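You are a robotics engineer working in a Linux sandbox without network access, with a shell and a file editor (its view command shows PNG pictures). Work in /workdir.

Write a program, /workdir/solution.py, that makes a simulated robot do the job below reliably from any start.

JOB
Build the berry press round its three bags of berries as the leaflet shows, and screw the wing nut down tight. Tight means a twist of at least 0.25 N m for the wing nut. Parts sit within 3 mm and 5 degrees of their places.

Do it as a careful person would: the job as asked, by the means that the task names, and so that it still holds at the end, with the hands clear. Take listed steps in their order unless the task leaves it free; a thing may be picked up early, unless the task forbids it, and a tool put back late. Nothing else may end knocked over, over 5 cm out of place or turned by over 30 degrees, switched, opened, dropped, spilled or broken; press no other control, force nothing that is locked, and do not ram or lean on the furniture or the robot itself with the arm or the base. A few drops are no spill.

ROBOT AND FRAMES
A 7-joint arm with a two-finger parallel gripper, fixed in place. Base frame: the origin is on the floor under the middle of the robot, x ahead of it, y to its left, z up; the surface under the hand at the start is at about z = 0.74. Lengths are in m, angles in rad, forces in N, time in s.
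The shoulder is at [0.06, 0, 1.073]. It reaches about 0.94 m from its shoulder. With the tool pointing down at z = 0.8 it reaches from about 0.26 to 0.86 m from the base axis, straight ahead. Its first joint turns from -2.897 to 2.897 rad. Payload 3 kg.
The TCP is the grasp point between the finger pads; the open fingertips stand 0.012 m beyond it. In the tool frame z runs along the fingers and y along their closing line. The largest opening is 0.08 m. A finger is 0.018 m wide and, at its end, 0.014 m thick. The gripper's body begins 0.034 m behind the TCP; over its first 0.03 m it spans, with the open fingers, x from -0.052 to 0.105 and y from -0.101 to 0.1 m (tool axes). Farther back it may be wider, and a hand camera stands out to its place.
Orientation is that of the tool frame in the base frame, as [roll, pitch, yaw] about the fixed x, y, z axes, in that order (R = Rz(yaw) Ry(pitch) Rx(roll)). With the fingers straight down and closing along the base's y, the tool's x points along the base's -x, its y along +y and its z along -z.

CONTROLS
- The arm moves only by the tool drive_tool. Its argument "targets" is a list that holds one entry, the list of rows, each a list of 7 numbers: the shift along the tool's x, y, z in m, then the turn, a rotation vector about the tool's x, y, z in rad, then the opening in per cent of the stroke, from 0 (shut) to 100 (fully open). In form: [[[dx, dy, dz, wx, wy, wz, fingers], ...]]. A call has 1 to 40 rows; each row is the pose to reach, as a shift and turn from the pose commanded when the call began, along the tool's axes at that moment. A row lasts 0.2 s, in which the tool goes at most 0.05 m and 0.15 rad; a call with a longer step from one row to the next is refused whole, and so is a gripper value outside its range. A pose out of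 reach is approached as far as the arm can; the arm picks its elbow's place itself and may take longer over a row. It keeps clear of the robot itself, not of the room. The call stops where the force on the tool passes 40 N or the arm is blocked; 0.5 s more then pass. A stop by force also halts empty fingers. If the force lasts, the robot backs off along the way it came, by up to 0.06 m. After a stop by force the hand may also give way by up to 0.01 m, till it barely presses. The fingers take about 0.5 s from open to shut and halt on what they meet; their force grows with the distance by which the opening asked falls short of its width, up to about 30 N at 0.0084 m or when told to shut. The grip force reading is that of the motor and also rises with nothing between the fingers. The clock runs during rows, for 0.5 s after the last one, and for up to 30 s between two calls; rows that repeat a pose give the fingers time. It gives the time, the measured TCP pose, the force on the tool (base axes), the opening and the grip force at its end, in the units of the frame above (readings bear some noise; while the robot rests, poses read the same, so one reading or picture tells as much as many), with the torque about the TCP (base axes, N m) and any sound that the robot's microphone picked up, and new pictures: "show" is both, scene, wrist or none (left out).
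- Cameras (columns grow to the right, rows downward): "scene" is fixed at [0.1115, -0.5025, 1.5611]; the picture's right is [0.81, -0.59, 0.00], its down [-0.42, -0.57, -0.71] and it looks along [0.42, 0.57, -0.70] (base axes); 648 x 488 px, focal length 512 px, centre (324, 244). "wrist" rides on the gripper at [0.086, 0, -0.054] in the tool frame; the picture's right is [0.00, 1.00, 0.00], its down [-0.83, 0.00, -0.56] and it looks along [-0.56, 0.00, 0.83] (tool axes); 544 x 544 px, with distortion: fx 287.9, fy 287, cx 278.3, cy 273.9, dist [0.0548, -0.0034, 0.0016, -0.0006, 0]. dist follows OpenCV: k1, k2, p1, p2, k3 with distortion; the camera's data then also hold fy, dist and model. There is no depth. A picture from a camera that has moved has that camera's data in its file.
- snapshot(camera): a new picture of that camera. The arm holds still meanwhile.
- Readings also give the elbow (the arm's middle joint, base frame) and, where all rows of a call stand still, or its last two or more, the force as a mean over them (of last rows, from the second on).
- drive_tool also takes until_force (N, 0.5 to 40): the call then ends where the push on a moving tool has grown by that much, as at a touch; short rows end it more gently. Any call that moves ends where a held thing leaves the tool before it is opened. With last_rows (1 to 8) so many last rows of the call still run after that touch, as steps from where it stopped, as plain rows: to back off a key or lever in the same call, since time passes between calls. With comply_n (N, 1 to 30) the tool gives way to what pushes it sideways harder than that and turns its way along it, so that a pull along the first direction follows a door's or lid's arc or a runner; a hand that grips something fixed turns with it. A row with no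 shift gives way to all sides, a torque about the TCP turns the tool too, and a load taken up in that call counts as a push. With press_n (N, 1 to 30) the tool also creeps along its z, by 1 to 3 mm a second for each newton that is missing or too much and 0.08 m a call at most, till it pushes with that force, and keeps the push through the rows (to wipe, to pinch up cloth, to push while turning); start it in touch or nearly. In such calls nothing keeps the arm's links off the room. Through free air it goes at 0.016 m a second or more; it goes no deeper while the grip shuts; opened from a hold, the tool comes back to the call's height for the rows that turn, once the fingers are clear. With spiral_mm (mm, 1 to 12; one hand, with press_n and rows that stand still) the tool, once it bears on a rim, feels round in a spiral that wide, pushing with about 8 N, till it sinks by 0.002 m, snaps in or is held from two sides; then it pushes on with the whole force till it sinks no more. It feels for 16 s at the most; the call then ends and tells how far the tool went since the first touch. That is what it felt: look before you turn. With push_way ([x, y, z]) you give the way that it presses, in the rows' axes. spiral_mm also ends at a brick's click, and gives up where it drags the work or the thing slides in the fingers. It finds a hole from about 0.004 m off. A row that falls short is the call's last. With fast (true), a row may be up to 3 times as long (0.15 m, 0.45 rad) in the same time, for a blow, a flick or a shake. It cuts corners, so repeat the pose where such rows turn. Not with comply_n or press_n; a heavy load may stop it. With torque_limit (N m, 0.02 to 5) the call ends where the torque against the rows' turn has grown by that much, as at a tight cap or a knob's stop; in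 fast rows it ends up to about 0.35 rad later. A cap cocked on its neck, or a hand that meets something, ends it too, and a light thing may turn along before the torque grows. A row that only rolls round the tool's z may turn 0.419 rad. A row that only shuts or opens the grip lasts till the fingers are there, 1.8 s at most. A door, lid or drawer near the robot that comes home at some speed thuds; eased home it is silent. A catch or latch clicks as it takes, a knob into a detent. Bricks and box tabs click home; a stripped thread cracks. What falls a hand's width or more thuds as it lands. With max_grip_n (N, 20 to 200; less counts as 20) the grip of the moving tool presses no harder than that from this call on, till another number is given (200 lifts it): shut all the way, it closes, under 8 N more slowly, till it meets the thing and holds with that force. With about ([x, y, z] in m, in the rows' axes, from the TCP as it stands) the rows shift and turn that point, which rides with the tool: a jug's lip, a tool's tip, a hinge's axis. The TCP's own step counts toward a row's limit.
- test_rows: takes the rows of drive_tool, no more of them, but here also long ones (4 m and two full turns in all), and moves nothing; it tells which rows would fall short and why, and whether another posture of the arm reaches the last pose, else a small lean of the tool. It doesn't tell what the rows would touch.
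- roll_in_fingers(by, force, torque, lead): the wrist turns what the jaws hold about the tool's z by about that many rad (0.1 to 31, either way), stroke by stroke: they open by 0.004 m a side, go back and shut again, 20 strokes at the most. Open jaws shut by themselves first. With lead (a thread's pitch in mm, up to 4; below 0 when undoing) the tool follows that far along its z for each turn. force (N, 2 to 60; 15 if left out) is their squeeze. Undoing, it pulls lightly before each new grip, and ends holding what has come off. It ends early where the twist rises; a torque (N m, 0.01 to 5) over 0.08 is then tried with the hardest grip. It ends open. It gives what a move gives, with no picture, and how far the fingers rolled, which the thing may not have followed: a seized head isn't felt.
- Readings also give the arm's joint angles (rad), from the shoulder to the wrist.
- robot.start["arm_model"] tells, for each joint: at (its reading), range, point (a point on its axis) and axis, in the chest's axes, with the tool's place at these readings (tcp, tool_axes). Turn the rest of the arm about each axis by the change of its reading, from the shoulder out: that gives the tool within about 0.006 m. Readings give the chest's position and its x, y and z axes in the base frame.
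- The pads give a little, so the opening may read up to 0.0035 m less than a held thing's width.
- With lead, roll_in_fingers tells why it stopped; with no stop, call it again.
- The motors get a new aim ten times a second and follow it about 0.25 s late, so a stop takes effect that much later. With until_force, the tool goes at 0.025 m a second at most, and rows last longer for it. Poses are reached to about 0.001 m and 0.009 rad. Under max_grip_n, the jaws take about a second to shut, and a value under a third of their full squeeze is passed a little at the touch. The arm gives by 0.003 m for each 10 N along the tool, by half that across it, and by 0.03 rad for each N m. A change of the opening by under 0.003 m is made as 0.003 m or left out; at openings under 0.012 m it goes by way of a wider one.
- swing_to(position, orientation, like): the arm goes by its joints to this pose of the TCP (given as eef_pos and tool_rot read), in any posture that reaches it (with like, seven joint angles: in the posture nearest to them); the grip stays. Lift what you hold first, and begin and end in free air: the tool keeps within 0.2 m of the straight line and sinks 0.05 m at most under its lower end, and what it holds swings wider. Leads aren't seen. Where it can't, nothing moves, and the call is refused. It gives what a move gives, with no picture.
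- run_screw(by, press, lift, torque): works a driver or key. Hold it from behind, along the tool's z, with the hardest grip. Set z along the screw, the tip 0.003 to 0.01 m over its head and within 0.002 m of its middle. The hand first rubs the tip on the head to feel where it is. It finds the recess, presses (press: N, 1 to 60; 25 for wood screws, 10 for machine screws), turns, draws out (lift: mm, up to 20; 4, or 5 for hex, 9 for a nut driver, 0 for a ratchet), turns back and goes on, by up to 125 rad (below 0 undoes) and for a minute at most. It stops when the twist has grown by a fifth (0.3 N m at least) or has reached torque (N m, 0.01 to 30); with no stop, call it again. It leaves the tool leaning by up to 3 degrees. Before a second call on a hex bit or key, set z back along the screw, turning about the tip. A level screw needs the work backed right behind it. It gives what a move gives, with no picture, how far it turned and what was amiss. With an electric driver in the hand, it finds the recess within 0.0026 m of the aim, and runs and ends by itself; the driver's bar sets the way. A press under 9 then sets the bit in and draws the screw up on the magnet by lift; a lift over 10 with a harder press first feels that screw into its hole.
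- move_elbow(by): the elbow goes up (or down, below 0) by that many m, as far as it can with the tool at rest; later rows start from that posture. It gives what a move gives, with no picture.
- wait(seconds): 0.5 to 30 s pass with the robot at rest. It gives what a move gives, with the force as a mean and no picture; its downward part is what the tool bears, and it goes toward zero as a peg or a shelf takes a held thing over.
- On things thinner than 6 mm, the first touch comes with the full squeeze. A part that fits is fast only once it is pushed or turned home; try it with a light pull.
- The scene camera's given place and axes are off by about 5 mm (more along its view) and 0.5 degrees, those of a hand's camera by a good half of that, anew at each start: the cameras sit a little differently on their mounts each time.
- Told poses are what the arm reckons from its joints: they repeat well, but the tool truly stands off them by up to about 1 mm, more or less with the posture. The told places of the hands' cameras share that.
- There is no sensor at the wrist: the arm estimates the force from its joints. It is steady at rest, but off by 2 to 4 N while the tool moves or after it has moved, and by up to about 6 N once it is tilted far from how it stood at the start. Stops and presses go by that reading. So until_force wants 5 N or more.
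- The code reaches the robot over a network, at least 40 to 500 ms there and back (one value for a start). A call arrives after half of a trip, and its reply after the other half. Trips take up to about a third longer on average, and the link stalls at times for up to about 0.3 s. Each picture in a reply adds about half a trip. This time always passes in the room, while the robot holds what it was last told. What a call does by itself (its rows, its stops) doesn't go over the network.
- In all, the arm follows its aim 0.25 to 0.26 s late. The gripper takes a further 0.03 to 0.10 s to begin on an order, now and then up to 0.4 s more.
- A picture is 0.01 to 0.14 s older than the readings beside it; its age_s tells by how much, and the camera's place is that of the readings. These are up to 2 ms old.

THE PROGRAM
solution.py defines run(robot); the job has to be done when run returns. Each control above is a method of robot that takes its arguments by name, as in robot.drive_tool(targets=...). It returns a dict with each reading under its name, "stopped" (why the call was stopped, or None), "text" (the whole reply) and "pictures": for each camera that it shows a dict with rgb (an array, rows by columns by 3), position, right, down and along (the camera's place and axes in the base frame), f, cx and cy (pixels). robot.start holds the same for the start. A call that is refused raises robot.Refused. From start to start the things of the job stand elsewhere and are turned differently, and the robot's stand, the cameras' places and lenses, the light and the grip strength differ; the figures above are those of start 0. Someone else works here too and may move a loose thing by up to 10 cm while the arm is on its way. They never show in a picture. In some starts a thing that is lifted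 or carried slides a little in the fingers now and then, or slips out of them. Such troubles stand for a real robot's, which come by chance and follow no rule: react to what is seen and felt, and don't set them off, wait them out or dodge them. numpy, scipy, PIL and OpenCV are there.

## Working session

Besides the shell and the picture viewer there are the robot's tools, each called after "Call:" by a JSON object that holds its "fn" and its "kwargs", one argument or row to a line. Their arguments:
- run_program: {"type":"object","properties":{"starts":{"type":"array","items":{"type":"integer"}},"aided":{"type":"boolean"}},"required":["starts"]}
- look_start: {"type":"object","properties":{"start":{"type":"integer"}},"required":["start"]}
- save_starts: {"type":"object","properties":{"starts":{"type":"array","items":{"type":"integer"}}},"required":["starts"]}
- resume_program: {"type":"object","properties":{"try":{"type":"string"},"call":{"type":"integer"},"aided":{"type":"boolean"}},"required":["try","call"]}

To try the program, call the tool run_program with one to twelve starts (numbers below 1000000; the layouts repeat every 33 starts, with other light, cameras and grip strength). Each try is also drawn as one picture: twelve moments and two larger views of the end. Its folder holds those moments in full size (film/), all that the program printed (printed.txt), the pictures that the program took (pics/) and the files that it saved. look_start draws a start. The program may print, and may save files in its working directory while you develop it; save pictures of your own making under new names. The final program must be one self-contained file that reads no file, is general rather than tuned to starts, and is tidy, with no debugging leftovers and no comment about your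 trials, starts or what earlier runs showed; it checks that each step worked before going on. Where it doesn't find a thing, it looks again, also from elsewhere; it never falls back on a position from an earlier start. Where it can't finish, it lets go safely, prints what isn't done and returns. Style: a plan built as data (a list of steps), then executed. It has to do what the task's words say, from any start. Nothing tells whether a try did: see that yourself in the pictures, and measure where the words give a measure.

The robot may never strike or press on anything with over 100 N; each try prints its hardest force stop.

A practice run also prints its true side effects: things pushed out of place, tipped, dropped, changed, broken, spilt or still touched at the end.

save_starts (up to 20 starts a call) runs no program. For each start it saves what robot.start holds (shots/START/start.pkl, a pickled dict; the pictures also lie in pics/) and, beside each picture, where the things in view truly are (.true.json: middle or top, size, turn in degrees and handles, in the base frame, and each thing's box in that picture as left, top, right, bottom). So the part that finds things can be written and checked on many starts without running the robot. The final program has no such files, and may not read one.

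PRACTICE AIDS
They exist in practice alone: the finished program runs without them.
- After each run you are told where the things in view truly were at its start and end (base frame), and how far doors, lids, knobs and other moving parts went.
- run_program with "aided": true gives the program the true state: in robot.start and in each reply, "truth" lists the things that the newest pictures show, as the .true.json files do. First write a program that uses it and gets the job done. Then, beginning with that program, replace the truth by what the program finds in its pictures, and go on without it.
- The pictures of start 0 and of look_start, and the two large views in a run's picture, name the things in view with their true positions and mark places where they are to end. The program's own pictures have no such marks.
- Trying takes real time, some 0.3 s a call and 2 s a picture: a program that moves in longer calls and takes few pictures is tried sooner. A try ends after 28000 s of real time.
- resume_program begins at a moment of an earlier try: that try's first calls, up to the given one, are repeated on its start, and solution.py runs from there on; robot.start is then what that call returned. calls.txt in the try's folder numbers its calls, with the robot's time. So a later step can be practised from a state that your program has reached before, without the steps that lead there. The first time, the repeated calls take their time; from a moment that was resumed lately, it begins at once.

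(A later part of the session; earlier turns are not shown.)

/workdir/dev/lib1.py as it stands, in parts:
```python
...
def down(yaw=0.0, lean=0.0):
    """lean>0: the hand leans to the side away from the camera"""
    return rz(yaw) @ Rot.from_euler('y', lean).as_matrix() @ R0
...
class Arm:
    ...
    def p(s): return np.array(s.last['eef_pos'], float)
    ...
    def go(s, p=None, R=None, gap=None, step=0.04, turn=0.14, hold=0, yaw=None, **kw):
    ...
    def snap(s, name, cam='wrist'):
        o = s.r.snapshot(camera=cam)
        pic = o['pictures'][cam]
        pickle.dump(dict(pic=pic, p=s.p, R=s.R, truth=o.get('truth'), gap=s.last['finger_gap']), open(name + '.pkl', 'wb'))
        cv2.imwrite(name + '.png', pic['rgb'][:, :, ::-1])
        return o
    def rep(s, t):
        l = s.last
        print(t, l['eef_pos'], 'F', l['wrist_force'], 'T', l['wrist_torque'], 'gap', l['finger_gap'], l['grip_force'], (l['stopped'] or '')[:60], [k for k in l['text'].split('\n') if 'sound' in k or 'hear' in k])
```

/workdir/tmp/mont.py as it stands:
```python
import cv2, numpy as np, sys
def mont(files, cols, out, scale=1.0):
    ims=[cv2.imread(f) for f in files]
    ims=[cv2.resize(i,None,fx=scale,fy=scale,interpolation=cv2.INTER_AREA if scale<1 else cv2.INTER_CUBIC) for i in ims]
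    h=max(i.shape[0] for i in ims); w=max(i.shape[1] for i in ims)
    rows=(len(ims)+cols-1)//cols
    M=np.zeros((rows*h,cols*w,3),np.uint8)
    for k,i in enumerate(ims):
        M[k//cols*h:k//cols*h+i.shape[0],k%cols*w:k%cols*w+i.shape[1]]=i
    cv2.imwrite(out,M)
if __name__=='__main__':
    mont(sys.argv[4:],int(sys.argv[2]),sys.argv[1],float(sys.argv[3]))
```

View /workdir/tmp/m1.png

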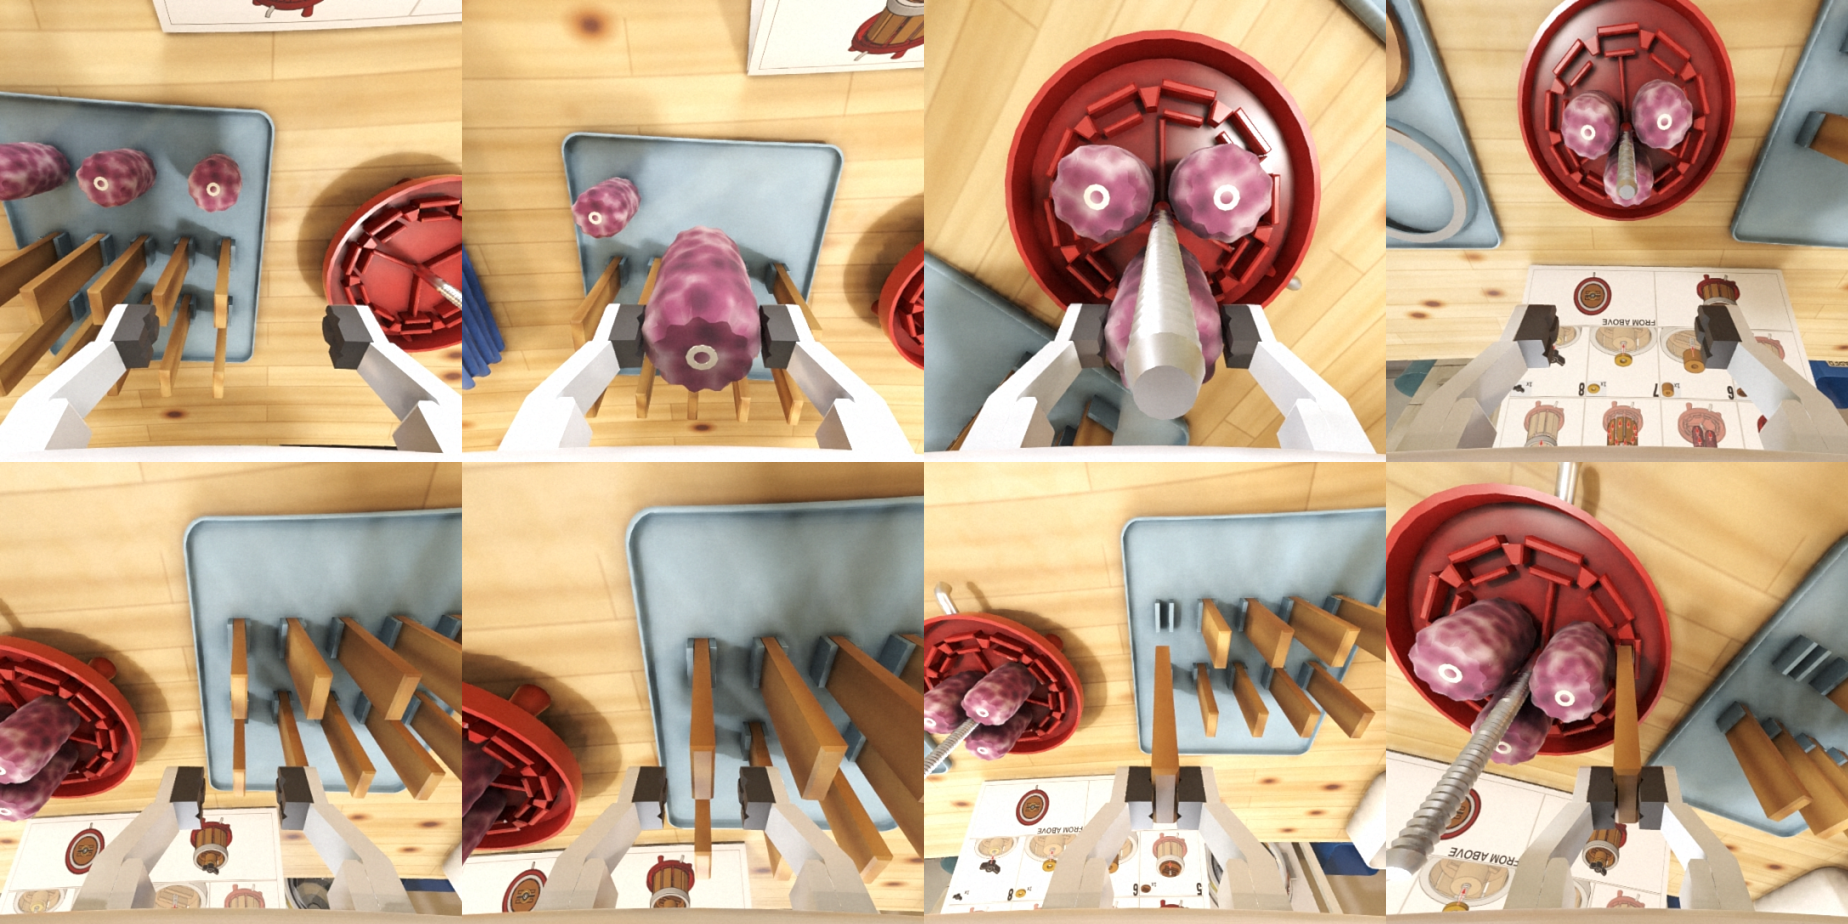

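Call:
{"fn": "run_program", "kwargs": {
  "starts": [0]
}}

```text
start 0: the program ran to its end; ended at 49 s after 48 calls; force stops 0; side effects: none; picture: runs/009_start0/film.png
truly, at the start (base frame, m): berry press pan middle [0.601, 0.091, 0.837], turned -85.0 degrees; muslin berry bag middle [0.737, 0.487, 0.783], turned -95.0 degrees; muslin berry bag middle [0.729, 0.397, 0.783], turned -95.0 degrees; muslin berry bag middle [0.722, 0.307, 0.783], turned -95.0 degrees; press stave middle [0.558, 0.511, 0.801], turned -95.0 degrees; press stave middle [0.554, 0.461, 0.801], turned -95.0 degrees; press stave middle [0.55, 0.411, 0.801], turned -95.0 degrees; press stave middle [0.546, 0.361, 0.801], turned -95.0 degrees; press stave middle [0.542, 0.312, 0.801], turned -95.0 degrees; press stave middle [0.643, 0.504, 0.801], turned -95.0 degrees; press stave middle [0.639, 0.454, 0.801], turned -95.0 degrees; press stave middle [0.635, 0.404, 0.801], turned -95.0 degrees; press stave middle [0.631, 0.355, 0.801], turned -95.0 degrees; press stave middle [0.627, 0.305, 0.801], turned -95.0 degrees; basket hoop middle [0.694, -0.197, 0.754], turned -91.0 degrees; pressing board middle [0.534, -0.179, 0.758], turned -91.0 degrees
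truly, at the end (base frame, m): berry press pan middle [0.601, 0.091, 0.837], turned -85.0 degrees; muslin berry bag middle [0.729, 0.397, 0.783], turned -95.0 degrees; muslin berry bag middle [0.722, 0.307, 0.783], turned -95.0 degrees; press stave middle [0.558, 0.511, 0.801], turned -95.0 degrees; press stave middle [0.554, 0.461, 0.801], turned -95.0 degrees; press stave middle [0.55, 0.411, 0.801], turned -95.0 degrees; press stave middle [0.546, 0.361, 0.801], turned -95.0 degrees; press stave middle [0.542, 0.312, 0.801], turned -95.0 degrees; press stave middle [0.643, 0.504, 0.801], turned -95.0 degrees; press stave middle [0.639, 0.454, 0.801], turned -95.0 degrees; press stave middle [0.635, 0.404, 0.801], turned -95.0 degrees; press stave middle [0.631, 0.355, 0.801], turned -95.0 degrees; press stave middle [0.627, 0.305, 0.801], turned -95.0 degrees; basket hoop middle [0.694, -0.197, 0.754], turned -91.0 degrees; pressing board middle [0.534, -0.179, 0.758], turned -91.0 degrees; pressing block middle [0.7, -0.334, 0.759], turned -91.0 degrees
  4  0 -2  0]
1 cmd 0.5 got [1.2 0.4 0.3] [0. 0. 0.] [ 0 -4  0  4  0 -2  0]
1 cmd 1.0 got [0.2 0.8 0.1] [0. 0. 0.] [0 0 2 0 0 0 2]
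1 cmd 1.5 got [0.6 2.  0.2] [0. 0. 0.] [ 0 -4  2  4  0 -2  4]
1 cmd 2.0 got [0.5 2.  0.2] [0. 0. 0.] [ 0 -4  2  4  0 -2  4]
1 cmd 1.5 got [0.5 2.  0.2] [0. 0. 0.] [ 0 -4  2  4  0 -2  4]
1 cmd 1.0 got [0.5 2.  0.2] [0. 0. 0.] [ 0 -4  2  4  0 -2  4]
1 cmd 0.5 got [0.1 0.7 0. ] [0. 0. 0.] [0 0 2 2 0 0 2]
1 cmd 0.0 got [1.  0.7 0.3] [0. 0. 0.] [-2 -4  2  4  0 -2  0]
5 cmd 0.0 got [1.  0.7 0.3] [0. 0. 0.] [-2 -4  2  4  0 -2  2]
5 cmd 3.0 got [1.  0.7 0.3] [0. 0. 0.] [-2 -4  2  4  0 -2  2]
5 cmd 6.0 got [1.  0.7 0.3] [0. 0. 0.] [-2 -4  2  4  0 -2  0]
5 cmd 9.0 got [1.  0.7 0.3] [0. 0. 0.] [-2 -4  2  4  0 -2  0]
5 cmd 12.0 got [1.  0.7 0.3] [ 0. -1.  9.] [-2 -4  2  4  0 -2 11]
5 cmd 9.0 got [1.  0.7 0.3] [ 0. -1.  9.] [-2 -4  2  4  0 -2 11]
5 cmd 6.0 got [1.  0.7 0.3] [0. 0. 0.] [-2 -4  2  4  0 -2  0]
5 cmd 3.0 got [1.  0.7 0.3] [0. 0. 0.] [-2 -4  2  4  0 -2  2]
5 cmd 0.0 got [1.  0.7 0.3] [0. 0. 0.] [-2 -4  2  4  0 -2  2]
3 cmd 0.0 got [1.  0.7 0.3] [0. 0. 0.] [-2 -4  2  4  0 -2  2]
3 cmd 3.0 got [1.  0.7 0.3] [0. 0. 0.] [-2 -4  2  4  0 -2  2]
3 cmd 6.0 got [ 0.5 -0.2 -0.1] [3. 3. 0.] [-2  0  2 -1 -5  5  4]
3 cmd 9.0 got [ 0.3 -0.4  0.1] [12.  3. -0.] [ -2   0   3   0 -16   0  12]
3 cmd 12.0 got [ 0.4 -0.3  0.1] [12.  3. -0.] [ -2   0   3   0 -16   0  12]
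3 cmd 9.0 got [ 0.3 -0.4  0.1] [12.  3. -0.] [ -2   0   3   0 -16   0  12]
3 cmd 6.0 got [ 0.3 -0.4  0.1] [12.  3. -0.] [ -2   0   3   0 -16   0  12]
3 cmd 3.0 got [ 0.5  0.3 -0. ] [ 3.  7. -0.] [-2  0  3 -3 -7  7  5]
3 cmd 0.0 got [ 0.6  0.2 -0. ] [ 5.  7. -0.] [-2  2  3 -3 -7  7  5]
z cmd -20.0 got [  0.9   0.3 -19.6] [ 5.  7. -0.] [ -4 -30   7 -24 -16  60  14]
z cmd 0.0 got [ 0.7  0.3 -0.3] [ 3.  7. -0.] [-7  0  7 -1 -7  9  7]
z cmd -20.0 got [  0.6   0.6 -19.7] [ 5.  7. -0.] [ -9 -30  12 -24 -16  58  14]
z cmd 0.0 got [0.4 0.5 0.2] [ 3.  7. -0.] [-11   2  12  -3  -5   7   5]
z cmd -20.0 got [  0.9   0.6 -19.5] [ 5.  7. -0.] [-14 -30  16 -24 -16  60  12]
z cmd 0.0 got [0.2 0.2 0.1] [ 3.  7. -0.] [-16   2  16  -3  -5   7   5]
z cmd 2.0 got [0.2 0.1 2.3] [ 5.  7. -0.] [-16   7  16  -1  -4   2   4]
z cmd 4.0 got [0.2 0.1 4.3] [ 3.  7. -0.] [-16   9  16   0  -2  -3   4]
z cmd 6.0 got [0.2 0.1 6.4] [ 3.  7. -0.] [-16  12  17   2  -2  -9   2]
z cmd 8.0 got [0.1 0.  8.6] [ 3.  7. -0.] [-16  17  17   4   0 -14   2]
wait cmd 0 got [0.1 0.  8.5] [ 3.  7. -0.] [-16  17  17   4   0 -14   2]
```

```bash
cd /workdir; head -22 runs/009_start0/printed.txt | cut -c1-150
```

```text
0 cmd 0.0 got [-0.   0.2  0. ] [0. 0. 0.] [0 0 0 0 0 0 0]
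0 cmd 0.5 got [ 1.1 -0.2 -0.3] [0. 0. 0.] [-2 -4  0  4  0  0  0]
0 cmd 1.0 got [ 1.  -0.1 -0.4] [0. 0. 0.] [-2 -4  0  4  0  0  0]
0 cmd 1.5 got [1.9 0.1 0.1] [0. 0. 0.] [-2 -5  0  6 -2 -2  0]
0 cmd 2.0 got [2.  0.1 0.1] [0. 0. 0.] [-2 -5  0  6 -2 -2  0]
0 cmd 1.5 got [2.  0.1 0.1] [0. 0. 0.] [-2 -5  0  6 -2 -2  0]
0 cmd 1.0 got [2.  0.2 0.1] [0. 0. 0.] [-2 -5  0  6 -2 -2  0]
0 cmd 0.5 got [1.1 0.3 0.2] [0. 0. 0.] [ 0 -4  0  4  0 -2  2]
0 cmd 0.0 got [1.2 0.4 0.3] [0. 0. 0.] [ 0 -4  0  4  0 -2  0]
1 cmd 0.0 got [1.2 0.4 0.3] [0. 0. 0.] [ 0 -4  0  4  0 -2  0]
1 cmd 0.5 got [1.2 0.4 0.3] [0. 0. 0.] [ 0 -4  0  4  0 -2  0]
1 cmd 1.0 got [0.2 0.8 0.1] [0. 0. 0.] [0 0 2 0 0 0 2]
1 cmd 1.5 got [0.6 2.  0.2] [0. 0. 0.] [ 0 -4  2  4  0 -2  4]
1 cmd 2.0 got [0.5 2.  0.2] [0. 0. 0.] [ 0 -4  2  4  0 -2  4]
1 cmd 1.5 got [0.5 2.  0.2] [0. 0. 0.] [ 0 -4  2  4  0 -2  4]
1 cmd 1.0 got [0.5 2.  0.2] [0. 0. 0.] [ 0 -4  2  4  0 -2  4]
1 cmd 0.5 got [0.1 0.7 0. ] [0. 0. 0.] [0 0 2 2 0 0 2]
1 cmd 0.0 got [1.  0.7 0.3] [0. 0. 0.] [-2 -4  2  4  0 -2  0]
5 cmd 0.0 got [1.  0.7 0.3] [0. 0. 0.] [-2 -4  2  4  0 -2  2]
5 cmd 3.0 got [1.  0.7 0.3] [0. 0. 0.] [-2 -4  2  4  0 -2  2]
5 cmd 6.0 got [1.  0.7 0.3] [0. 0. 0.] [-2 -4  2  4  0 -2  0]
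5 cmd 9.0 got [1.  0.7 0.3] [0. 0. 0.] [-2 -4  2  4  0 -2  0]
```

```bash
cd /workdir; python3 tmp/mont.py tmp/m1.png 9 0.39 $(for i in $(seq 0 32); do echo shots/$i/pics/000_wrist.png; done)
```

```text
(no output)
```

View /workdir/tmp/m1.png

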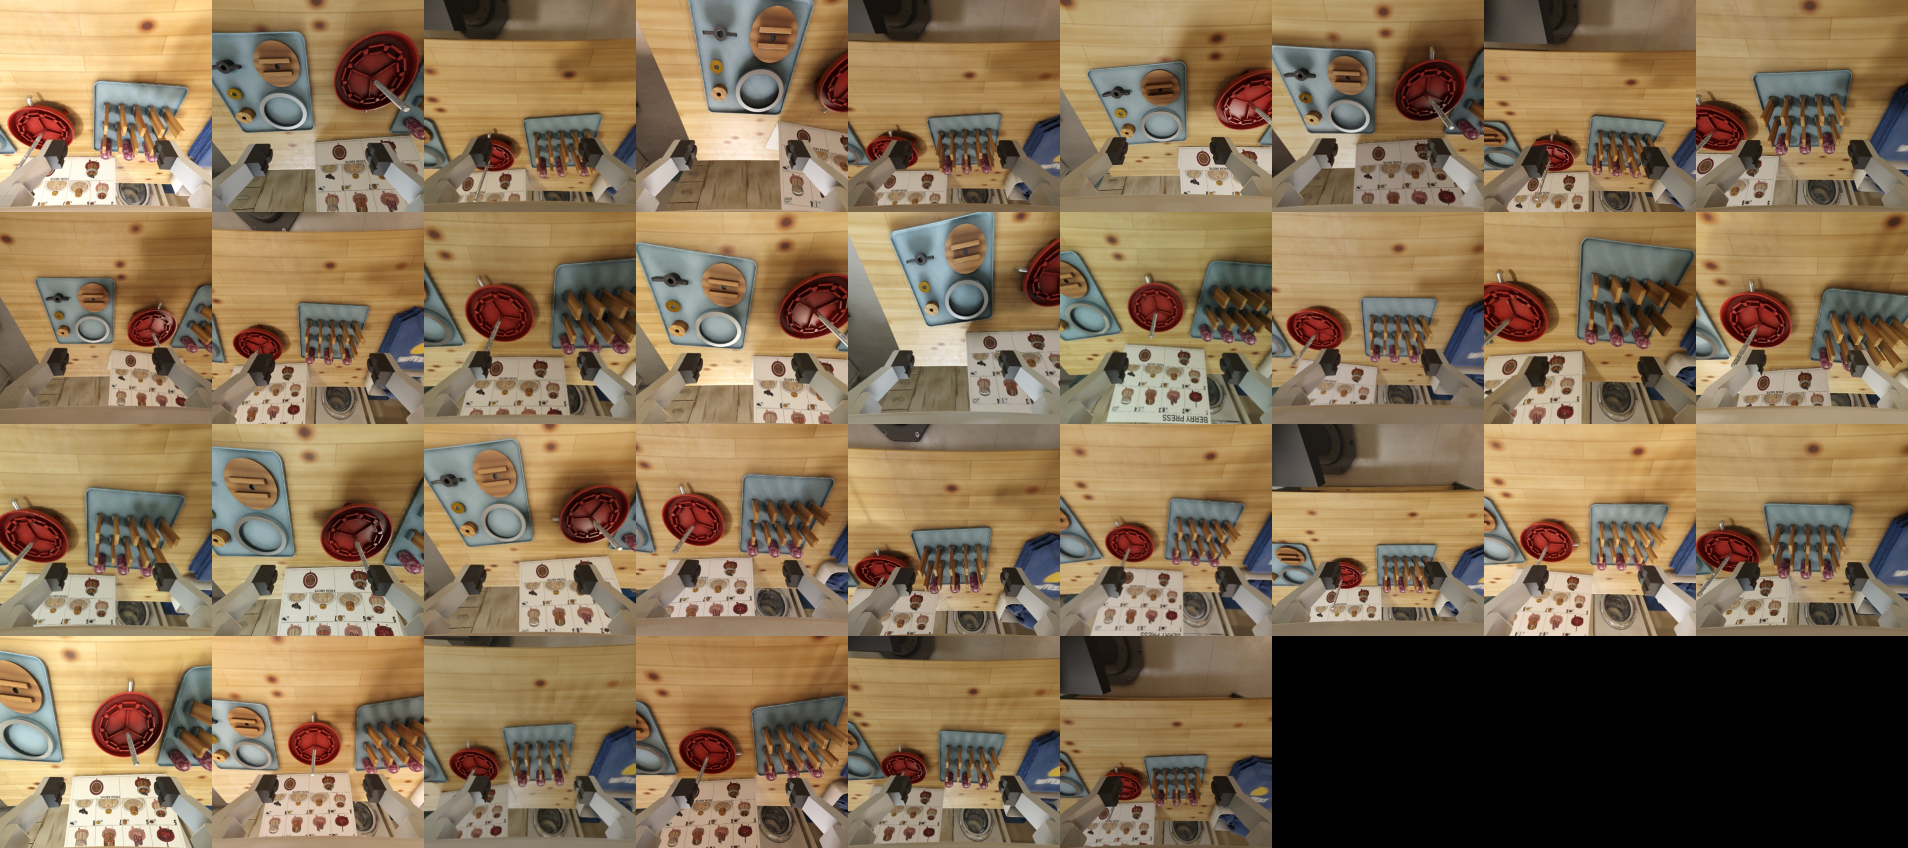

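```bash
cd /workdir; cat > dev/e6.py <<'E'
def run(robot):
    a = Arm(robot); rad=math.radians
    a.go([a.p[0],a.p[1],max(a.p[2],1.08)]); a.go([0.47,0.15,1.2],down(),hold=1); o=a.snap('over')
    T={}
    for t in robot.start['truth']+o['truth']: T.setdefault(t['name'],[]).append(t)
    pan=T['berry press pan'][0]; y=rad(pan['yaw'])
    c=np.array([*pan['centre'][:2],0])+0.015*np.array([-math.sin(y),math.cos(y),0])
    h=np.array([*T['basket hoop'][0]['centre'][:2],0]); b=np.mean([t['centre'] for t in T['muslin berry bag']],0)*[1,1,0]
    a.go(h+[-0.07,-0.05,1.0],down(0,0.15),hold=1); a.snap('parts'); a.rep('parts')
    a.go(c+[0,0,1.03],down())
    for k,(yaw,r,z,lean) in enumerate([(-85,0.01,0.99,0),(0,0.03,1.0,0.4),(0,-0.03,0.98,-0.15),(90,0.01,0.99,0.2),(180,0.01,0.99,0)]):
        y=rad(yaw)
        a.go(c+[r*math.cos(y),r*math.sin(y),z],down(y,lean),hold=1); a.snap('cal%d'%k)
    a.go(b+[-0.17,-0.05,1.03],down(rad(190),-0.1),hold=1); a.snap('tray180'); a.rep('t180')
    a.go(b+[-0.15,-0.05,1.03],down(rad(20),0),hold=1); a.snap('tray0'); a.rep('t0')
E
cat dev/lib1.py dev/e6.py > solution.py
```

```text
(no output)
```

Call:
{"fn": "run_program", "kwargs": {
  "starts": [3,6,13,14,15,19,24,29],
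  "aided": true
}}

```text
start 3: the program ran to its end; ended at 33 s after 20 calls; force stops 0; side effects: none; picture: runs/010_start3/film.png
truly, at the start (base frame, m): berry press pan middle [0.598, 0.248, 0.837], turned 70.0 degrees; muslin berry bag middle [0.67, 0.66, 0.783], turned -85.0 degrees; muslin berry bag middle [0.678, 0.57, 0.783], turned -85.0 degrees; muslin berry bag middle [0.686, 0.481, 0.783], turned -85.0 degrees; press stave middle [0.49, 0.654, 0.801], turned -85.0 degrees; press stave middle [0.495, 0.604, 0.801], turned -85.0 degrees; press stave middle [0.499, 0.554, 0.801], turned -85.0 degrees; press stave middle [0.503, 0.504, 0.801], turned -85.0 degrees; press stave middle [0.508, 0.455, 0.801], turned -85.0 degrees; press stave middle [0.575, 0.661, 0.801], turned -85.0 degrees; press stave middle [0.579, 0.612, 0.801], turned -85.0 degrees; press stave middle [0.584, 0.562, 0.801], turned -85.0 degrees; press stave middle [0.588, 0.512, 0.801], turned -85.0 degrees; press stave middle [0.593, 0.462, 0.801], turned -85.0 degrees; basket hoop middle [0.63, -0.027, 0.754], turned -93.0 degrees; pressing board middle [0.471, -0.003, 0.758], turned -93.0 degrees
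truly, at the end (base frame, m): berry press pan middle [0.598, 0.248, 0.837], turned 70.0 degrees; muslin berry bag middle [0.67, 0.66, 0.783], turned -85.0 degrees; muslin berry bag middle [0.678, 0.57, 0.783], turned -85.0 degrees; muslin berry bag middle [0.686, 0.481, 0.783], turned -85.0 degrees; press stave middle [0.49, 0.654, 0.801], turned -85.0 degrees; press stave middle [0.495, 0.604, 0.801], turned -85.0 degrees; press stave middle [0.499, 0.554, 0.801], turned -85.0 degrees; press stave middle [0.503, 0.504, 0.801], turned -85.0 degrees; press stave middle [0.508, 0.455, 0.801], turned -85.0 degrees; press stave middle [0.575, 0.661, 0.801], turned -85.0 degrees; press stave middle [0.579, 0.612, 0.801], turned -85.0 degrees; press stave middle [0.584, 0.562, 0.801], turned -85.0 degrees; press stave middle [0.588, 0.512, 0.801], turned -85.0 degrees; press stave middle [0.593, 0.462, 0.801], turned -85.0 degrees; basket hoop middle [0.63, -0.027, 0.754], turned -93.0 degrees; pressing board middle [0.471, -0.003, 0.758], turned -93.0 degrees
parts [0.56, -0.0767, 0.9996] F [-0.6, -2.0, 0.6] T [0.3, -0.1, 0.06] gap 0.0799 0.0  []
t180 [0.5087, 0.5207, 1.0296] F [0.2, -0.1, -1.4] T [0.08, 0.01, 0.09] gap 0.0799 0.2  []
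t0 [0.5273, 0.5203, 1.0301] F [-0.6, 0.4, -0.4] T [0.12, -0.21, 0.02] gap 0.0799 0.1  []

start 6: the program ran to its end; ended at 35 s after 20 calls; force stops 0; side effects: none; picture: runs/010_start6/film.png
truly, at the start (base frame, m): berry press pan middle [0.541, 0.258, 0.837], turned -84.0 degrees; muslin berry bag middle [0.706, 0.627, 0.783], turned -89.0 degrees; muslin berry bag middle [0.707, 0.537, 0.783], turned -89.0 degrees; muslin berry bag middle [0.708, 0.447, 0.783], turned -89.0 degrees; press stave middle [0.526, 0.635, 0.801], turned -89.0 degrees; press stave middle [0.527, 0.585, 0.801], turned -89.0 degrees; press stave middle [0.527, 0.535, 0.801], turned -89.0 degrees; press stave middle [0.528, 0.485, 0.801], turned -89.0 degrees; press stave middle [0.528, 0.435, 0.801], turned -89.0 degrees; press stave middle [0.611, 0.636, 0.801], turned -89.0 degrees; press stave middle [0.612, 0.586, 0.801], turned -89.0 degrees; press stave middle [0.612, 0.536, 0.801], turned -89.0 degrees; press stave middle [0.613, 0.486, 0.801], turned -89.0 degrees; press stave middle [0.613, 0.436, 0.801], turned -89.0 degrees; basket hoop middle [0.67, -0.01, 0.754], turned -92.0 degrees; pressing board middle [0.511, 0.012, 0.758], turned -92.0 degrees
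truly, at the end (base frame, m): berry press pan middle [0.541, 0.258, 0.837], turned -84.0 degrees; muslin berry bag middle [0.706, 0.627, 0.783], turned -89.0 degrees; muslin berry bag middle [0.707, 0.537, 0.783], turned -89.0 degrees; muslin berry bag middle [0.708, 0.447, 0.783], turned -89.0 degrees; press stave middle [0.526, 0.635, 0.801], turned -89.0 degrees; press stave middle [0.527, 0.585, 0.801], turned -89.0 degrees; press stave middle [0.527, 0.535, 0.801], turned -89.0 degrees; press stave middle [0.528, 0.485, 0.801], turned -89.0 degrees; press stave middle [0.528, 0.435, 0.801], turned -89.0 degrees; press stave middle [0.611, 0.636, 0.801], turned -89.0 degrees; press stave middle [0.612, 0.586, 0.801], turned -89.0 degrees; press stave middle [0.612, 0.536, 0.801], turned -89.0 degrees; press stave middle [0.613, 0.486, 0.801], turned -89.0 degrees; press stave middle [0.613, 0.436, 0.801], turned -89.0 degrees; basket hoop middle [0.67, -0.01, 0.754], turned -92.0 degrees; pressing board middle [0.511, 0.012, 0.758], turned -92.0 degrees
parts [0.5992, -0.061, 0.999] F [1.8, -0.5, -1.3] T [0.14, 0.36, 0.06] gap 0.08 0.1  []
t180 [0.5367, 0.487, 1.0295] F [1.3, -1.1, -0.9] T [0.14, 0.13, 0.1] gap 0.08 0.0  []
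t0 [0.5573, 0.4871, 1.0301] F [1.3, 0.2, -1.9] T [-0.06, 0.27, 0.13] gap 0.08 0.1  []

start 13: the program ran to its end; ended at 31 s after 20 calls; force stops 0; side effects: none; picture: runs/010_start13/film.png
truly, at the start (base frame, m): berry press pan middle [0.532, 0.157, 0.837], turned -7.0 degrees; muslin berry bag middle [0.71, 0.545, 0.783], turned -90.0 degrees; muslin berry bag middle [0.71, 0.455, 0.783], turned -90.0 degrees; muslin berry bag middle [0.71, 0.365, 0.783], turned -90.0 degrees; press stave middle [0.53, 0.555, 0.801], turned -90.0 degrees; press stave middle [0.53, 0.505, 0.801], turned -90.0 degrees; press stave middle [0.53, 0.455, 0.801], turned -90.0 degrees; press stave middle [0.53, 0.405, 0.801], turned -90.0 degrees; press stave middle [0.53, 0.355, 0.801], turned -90.0 degrees; press stave middle [0.615, 0.555, 0.801], turned -90.0 degrees; press stave middle [0.615, 0.505, 0.801], turned -90.0 degrees; press stave middle [0.615, 0.455, 0.801], turned -90.0 degrees; press stave middle [0.615, 0.405, 0.801], turned -90.0 degrees; press stave middle [0.615, 0.355, 0.801], turned -90.0 degrees; basket hoop middle [0.632, -0.106, 0.754], turned -80.0 degrees; pressing board middle [0.471, -0.117, 0.758], turned -80.0 degrees
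truly, at the end (base frame, m): berry press pan middle [0.532, 0.157, 0.837], turned -7.0 degrees; muslin berry bag middle [0.71, 0.545, 0.783], turned -90.0 degrees; muslin berry bag middle [0.71, 0.455, 0.783], turned -90.0 degrees; muslin berry bag middle [0.71, 0.365, 0.783], turned -90.0 degrees; press stave middle [0.53, 0.555, 0.801], turned -90.0 degrees; press stave middle [0.53, 0.505, 0.801], turned -90.0 degrees; press stave middle [0.53, 0.455, 0.801], turned -90.0 degrees; press stave middle [0.53, 0.405, 0.801], turned -90.0 degrees; press stave middle [0.53, 0.355, 0.801], turned -90.0 degrees; press stave middle [0.615, 0.555, 0.801], turned -90.0 degrees; press stave middle [0.615, 0.505, 0.801], turned -90.0 degrees; press stave middle [0.615, 0.455, 0.801], turned -90.0 degrees; press stave middle [0.615, 0.405, 0.801], turned -90.0 degrees; press stave middle [0.615, 0.355, 0.801], turned -90.0 degrees; basket hoop middle [0.632, -0.106, 0.754], turned -80.0 degrees; pressing board middle [0.471, -0.117, 0.758], turned -80.0 degrees
parts [0.5614, -0.157, 0.9999] F [0.5, -0.2, 2.2] T [0.22, -0.1, -0.1] gap 0.0801 0.1  []
t180 [0.5395, 0.4057, 1.0286] F [-1.3, -0.1, 2.5] T [0.07, -0.39, -0.06] gap 0.0801 0.0  []
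t0 [0.5598, 0.4046, 1.0302] F [-0.7, -2.7, 0.2] T [0.4, -0.21, -0.08] gap 0.0801 0.0  []

start 14: the program ran to its end; ended at 32 s after 20 calls; force stops 0; side effects: none; picture: runs/010_start14/film.png
truly, at the start (base frame, m): berry press pan middle [0.552, 0.139, 0.837], turned -78.0 degrees; muslin berry bag middle [0.698, 0.531, 0.783], turned -95.0 degrees; muslin berry bag middle [0.69, 0.442, 0.783], turned -95.0 degrees; muslin berry bag middle [0.682, 0.352, 0.783], turned -95.0 degrees; press stave middle [0.52, 0.557, 0.801], turned -95.0 degrees; press stave middle [0.515, 0.507, 0.801], turned -95.0 degrees; press stave middle [0.511, 0.457, 0.801], turned -95.0 degrees; press stave middle [0.507, 0.408, 0.801], turned -95.0 degrees; press stave middle [0.502, 0.358, 0.801], turned -95.0 degrees; press stave middle [0.605, 0.55, 0.801], turned -95.0 degrees; press stave middle [0.6, 0.5, 0.801], turned -95.0 degrees; press stave middle [0.596, 0.45, 0.801], turned -95.0 degrees; press stave middle [0.591, 0.4, 0.801], turned -95.0 degrees; press stave middle [0.587, 0.35, 0.801], turned -95.0 degrees; basket hoop middle [0.632, -0.148, 0.754], turned -80.0 degrees; pressing board middle [0.471, -0.159, 0.758], turned -80.0 degrees
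truly, at the end (base frame, m): berry press pan middle [0.469, 0.141, 0.837], turned -62.0 degrees; muslin berry bag middle [0.698, 0.531, 0.783], turned -95.0 degrees; muslin berry bag middle [0.69, 0.442, 0.783], turned -95.0 degrees; muslin berry bag middle [0.682, 0.352, 0.783], turned -95.0 degrees; press stave middle [0.52, 0.557, 0.801], turned -95.0 degrees; press stave middle [0.515, 0.507, 0.801], turned -95.0 degrees; press stave middle [0.511, 0.457, 0.801], turned -95.0 degrees; press stave middle [0.507, 0.408, 0.801], turned -95.0 degrees; press stave middle [0.502, 0.358, 0.801], turned -95.0 degrees; press stave middle [0.605, 0.55, 0.801], turned -95.0 degrees; press stave middle [0.6, 0.5, 0.801], turned -95.0 degrees; press stave middle [0.596, 0.45, 0.801], turned -95.0 degrees; press stave middle [0.591, 0.4, 0.801], turned -95.0 degrees; press stave middle [0.587, 0.35, 0.801], turned -95.0 degrees; basket hoop middle [0.632, -0.148, 0.754], turned -80.0 degrees; pressing board middle [0.471, -0.159, 0.758], turned -80.0 degrees
parts [0.5619, -0.1983, 1.0003] F [-0.5, 0.1, -0.5] T [0.04, -0.11, -0.05] gap 0.08 0.1  []
t180 [0.521, 0.3924, 1.0299] F [-0.9, -0.7, -0.1] T [0.15, -0.23, 0.0] gap 0.08 0.1  []
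t0 [0.5396, 0.3912, 1.0302] F [1.4, -0.6, 1.3] T [0.02, 0.03, 0.04] gap 0.08 0.0  []

start 15: the program ran to its end; ended at 32 s after 20 calls; force stops 0; side effects: none; picture: runs/010_start15/film.png
truly, at the start (base frame, m): berry press pan middle [0.667, 0.044, 0.837], turned 73.0 degrees; muslin berry bag middle [0.796, 0.459, 0.783], turned -91.0 degrees; muslin berry bag middle [0.795, 0.369, 0.783], turned -91.0 degrees; muslin berry bag middle [0.793, 0.279, 0.783], turned -91.0 degrees; press stave middle [0.617, 0.472, 0.801], turned -91.0 degrees; press stave middle [0.616, 0.422, 0.801], turned -91.0 degrees; press stave middle [0.615, 0.372, 0.801], turned -91.0 degrees; press stave middle [0.614, 0.322, 0.801], turned -91.0 degrees; press stave middle [0.613, 0.272, 0.801], turned -91.0 degrees; press stave middle [0.702, 0.471, 0.801], turned -91.0 degrees; press stave middle [0.701, 0.421, 0.801], turned -91.0 degrees; press stave middle [0.7, 0.371, 0.801], turned -91.0 degrees; press stave middle [0.699, 0.321, 0.801], turned -91.0 degrees; press stave middle [0.698, 0.271, 0.801], turned -91.0 degrees; basket hoop middle [0.753, -0.242, 0.754], turned -92.0 degrees; pressing board middle [0.594, -0.219, 0.758], turned -92.0 degrees
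truly, at the end (base frame, m): berry press pan middle [0.667, 0.044, 0.837], turned 73.0 degrees; muslin berry bag middle [0.796, 0.459, 0.783], turned -91.0 degrees; muslin berry bag middle [0.795, 0.369, 0.783], turned -91.0 degrees; muslin berry bag middle [0.793, 0.279, 0.783], turned -91.0 degrees; press stave middle [0.617, 0.472, 0.801], turned -91.0 degrees; press stave middle [0.616, 0.422, 0.801], turned -91.0 degrees; press stave middle [0.615, 0.372, 0.801], turned -91.0 degrees; press stave middle [0.614, 0.322, 0.801], turned -91.0 degrees; press stave middle [0.613, 0.272, 0.801], turned -91.0 degrees; press stave middle [0.702, 0.471, 0.801], turned -91.0 degrees; press stave middle [0.701, 0.421, 0.801], turned -91.0 degrees; press stave middle [0.7, 0.371, 0.801], turned -91.0 degrees; press stave middle [0.699, 0.321, 0.801], turned -91.0 degrees; press stave middle [0.698, 0.271, 0.801], turned -91.0 degrees; basket hoop middle [0.753, -0.242, 0.754], turned -92.0 degrees; pressing board middle [0.594, -0.219, 0.758], turned -92.0 degrees
parts [0.6833, -0.2909, 0.9987] F [0.7, 0.0, 1.8] T [0.05, 0.02, -0.26] gap 0.0801 0.1  []
t180 [0.6254, 0.3198, 1.0307] F [2.0, 0.5, 1.5] T [-0.06, 0.02, -0.36] gap 0.0801 0.1  []
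t0 [0.6447, 0.3178, 1.0304] F [0.1, -1.3, 1.3] T [0.07, 0.12, -0.23] gap 0.0801 0.1  []

start 19: the program ran to its end; ended at 32 s after 20 calls; force stops 0; side effects: none; picture: runs/010_start19/film.png
truly, at the start (base frame, m): berry press pan middle [0.613, 0.211, 0.837], turned 104.0 degrees; muslin berry bag middle [0.71, 0.595, 0.783], turned -90.0 degrees; muslin berry bag middle [0.71, 0.505, 0.783], turned -90.0 degrees; muslin berry bag middle [0.71, 0.415, 0.783], turned -90.0 degrees; press stave middle [0.53, 0.605, 0.801], turned -90.0 degrees; press stave middle [0.53, 0.555, 0.801], turned -90.0 degrees; press stave middle [0.53, 0.505, 0.801], turned -90.0 degrees; press stave middle [0.53, 0.455, 0.801], turned -90.0 degrees; press stave middle [0.53, 0.405, 0.801], turned -90.0 degrees; press stave middle [0.615, 0.605, 0.801], turned -90.0 degrees; press stave middle [0.615, 0.555, 0.801], turned -90.0 degrees; press stave middle [0.615, 0.505, 0.801], turned -90.0 degrees; press stave middle [0.615, 0.455, 0.801], turned -90.0 degrees; press stave middle [0.615, 0.405, 0.801], turned -90.0 degrees; basket hoop middle [0.621, -0.093, 0.754], turned -92.0 degrees; pressing board middle [0.462, -0.071, 0.758], turned -92.0 degrees
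truly, at the end (base frame, m): berry press pan middle [0.613, 0.211, 0.837], turned 104.0 degrees; muslin berry bag middle [0.71, 0.595, 0.783], turned -90.0 degrees; muslin berry bag middle [0.71, 0.505, 0.783], turned -90.0 degrees; muslin berry bag middle [0.71, 0.415, 0.783], turned -90.0 degrees; press stave middle [0.53, 0.605, 0.801], turned -90.0 degrees; press stave middle [0.53, 0.555, 0.801], turned -90.0 degrees; press stave middle [0.53, 0.505, 0.801], turned -90.0 degrees; press stave middle [0.53, 0.455, 0.801], turned -90.0 degrees; press stave middle [0.53, 0.405, 0.801], turned -90.0 degrees; press stave middle [0.615, 0.605, 0.801], turned -90.0 degrees; press stave middle [0.615, 0.555, 0.801], turned -90.0 degrees; press stave middle [0.615, 0.505, 0.801], turned -90.0 degrees; press stave middle [0.615, 0.455, 0.801], turned -90.0 degrees; press stave middle [0.615, 0.405, 0.801], turned -90.0 degrees; basket hoop middle [0.621, -0.093, 0.754], turned -92.0 degrees; pressing board middle [0.462, -0.071, 0.758], turned -92.0 degrees
parts [0.5511, -0.1434, 1.0] F [0.5, -0.1, 1.1] T [-0.04, 0.01, -0.08] gap 0.0799 0.0  []
t180 [0.5396, 0.4542, 1.0299] F [0.4, -1.3, 1.9] T [0.05, 0.07, -0.05] gap 0.0799 0.1  []
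t0 [0.5608, 0.455, 1.0303] F [0.8, 0.2, 0.8] T [-0.05, 0.14, -0.04] gap 0.0799 0.0  []

start 24: the program ran to its end; ended at 32 s after 20 calls; force stops 0; side effects: none; picture: runs/010_start24/film.png
truly, at the start (base frame, m): berry press pan middle [0.606, 0.242, 0.837], turned -171.0 degrees; muslin berry bag middle [0.694, 0.643, 0.783], turned -90.0 degrees; muslin berry bag middle [0.694, 0.553, 0.783], turned -90.0 degrees; muslin berry bag middle [0.695, 0.463, 0.783], turned -90.0 degrees; press stave middle [0.514, 0.653, 0.801], turned -90.0 degrees; press stave middle [0.514, 0.603, 0.801], turned -90.0 degrees; press stave middle [0.514, 0.553, 0.801], turned -90.0 degrees; press stave middle [0.514, 0.503, 0.801], turned -90.0 degrees; press stave middle [0.515, 0.453, 0.801], turned -90.0 degrees; press stave middle [0.599, 0.653, 0.801], turned -90.0 degrees; press stave middle [0.599, 0.603, 0.801], turned -90.0 degrees; press stave middle [0.599, 0.553, 0.801], turned -90.0 degrees; press stave middle [0.599, 0.503, 0.801], turned -90.0 degrees; press stave middle [0.6, 0.453, 0.801], turned -90.0 degrees; basket hoop middle [0.644, -0.037, 0.754], turned -94.0 degrees; pressing board middle [0.486, -0.007, 0.758], turned -94.0 degrees
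truly, at the end (base frame, m): berry press pan middle [0.606, 0.242, 0.837], turned -171.0 degrees; muslin berry bag middle [0.694, 0.643, 0.783], turned -90.0 degrees; muslin berry bag middle [0.694, 0.553, 0.783], turned -90.0 degrees; muslin berry bag middle [0.695, 0.463, 0.783], turned -90.0 degrees; press stave middle [0.514, 0.653, 0.801], turned -90.0 degrees; press stave middle [0.514, 0.603, 0.801], turned -90.0 degrees; press stave middle [0.514, 0.553, 0.801], turned -90.0 degrees; press stave middle [0.514, 0.503, 0.801], turned -90.0 degrees; press stave middle [0.515, 0.453, 0.801], turned -90.0 degrees; press stave middle [0.599, 0.653, 0.801], turned -90.0 degrees; press stave middle [0.599, 0.603, 0.801], turned -90.0 degrees; press stave middle [0.599, 0.553, 0.801], turned -90.0 degrees; press stave middle [0.599, 0.503, 0.801], turned -90.0 degrees; press stave middle [0.6, 0.453, 0.801], turned -90.0 degrees; basket hoop middle [0.644, -0.037, 0.754], turned -94.0 degrees; pressing board middle [0.486, -0.007, 0.758], turned -94.0 degrees
parts [0.5742, -0.087, 0.9997] F [-0.4, -1.0, -1.9] T [-0.07, -0.08, -0.14] gap 0.08 0.1  []
t180 [0.5247, 0.504, 1.0302] F [0.9, -1.3, -1.9] T [0.06, -0.02, -0.06] gap 0.08 0.0  []
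t0 [0.5439, 0.5029, 1.0302] F [0.7, -0.9, -0.9] T [0.06, -0.01, -0.03] gap 0.08 0.1  []

start 29: the program ran to its end; ended at 38 s after 20 calls; force stops 0; side effects: none; picture: runs/010_start29/film.png
truly, at the start (base frame, m): berry press pan middle [0.59, 0.122, 0.837], turned -90.0 degrees; muslin berry bag middle [0.682, 0.512, 0.783], turned -86.0 degrees; muslin berry bag middle [0.688, 0.422, 0.783], turned -86.0 degrees; muslin berry bag middle [0.694, 0.332, 0.783], turned -86.0 degrees; press stave middle [0.502, 0.51, 0.801], turned -86.0 degrees; press stave middle [0.505, 0.46, 0.801], turned -86.0 degrees; press stave middle [0.508, 0.411, 0.801], turned -86.0 degrees; press stave middle [0.511, 0.361, 0.801], turned -86.0 degrees; press stave middle [0.515, 0.311, 0.801], turned -86.0 degrees; press stave middle [0.586, 0.516, 0.801], turned -86.0 degrees; press stave middle [0.59, 0.466, 0.801], turned -86.0 degrees; press stave middle [0.593, 0.416, 0.801], turned -86.0 degrees; press stave middle [0.596, 0.366, 0.801], turned -86.0 degrees; press stave middle [0.599, 0.316, 0.801], turned -86.0 degrees; basket hoop middle [0.647, -0.186, 0.754], turned -96.0 degrees; pressing board middle [0.493, -0.141, 0.758], turned -96.0 degrees
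truly, at the end (base frame, m): berry press pan middle [0.59, 0.122, 0.837], turned -90.0 degrees; muslin berry bag middle [0.682, 0.512, 0.783], turned -86.0 degrees; muslin berry bag middle [0.688, 0.422, 0.783], turned -86.0 degrees; muslin berry bag middle [0.694, 0.332, 0.783], turned -86.0 degrees; press stave middle [0.502, 0.51, 0.801], turned -86.0 degrees; press stave middle [0.505, 0.46, 0.801], turned -86.0 degrees; press stave middle [0.508, 0.411, 0.801], turned -86.0 degrees; press stave middle [0.511, 0.361, 0.801], turned -86.0 degrees; press stave middle [0.515, 0.311, 0.801], turned -86.0 degrees; press stave middle [0.586, 0.516, 0.801], turned -86.0 degrees; press stave middle [0.59, 0.466, 0.801], turned -86.0 degrees; press stave middle [0.593, 0.416, 0.801], turned -86.0 degrees; press stave middle [0.596, 0.366, 0.801], turned -86.0 degrees; press stave middle [0.599, 0.316, 0.801], turned -86.0 degrees; basket hoop middle [0.647, -0.186, 0.754], turned -96.0 degrees; pressing board middle [0.493, -0.141, 0.758], turned -96.0 degrees
parts [0.5779, -0.2359, 1.0006] F [0.3, -0.8, -0.9] T [0.03, 0.14, -0.07] gap 0.0802 0.0  []
t180 [0.518, 0.3729, 1.0295] F [0.9, -0.4, -1.2] T [-0.03, 0.02, -0.08] gap 0.0802 0.1  []
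t0 [0.5382, 0.3721, 1.0299] F [0.7, -0.5, -0.8] T [-0.07, 0.04, -0.07] gap 0.0802 0.0  []
```

```bash
cd /workdir/runs; python3 ../tmp/mont.py ../tmp/m1.png 5 0.68 $(for s in 6 14 15; do for n in over parts cal1 tray180 tray0; do echo 010_start$s/$n.png; done; done)
```

```text
(no output)
```

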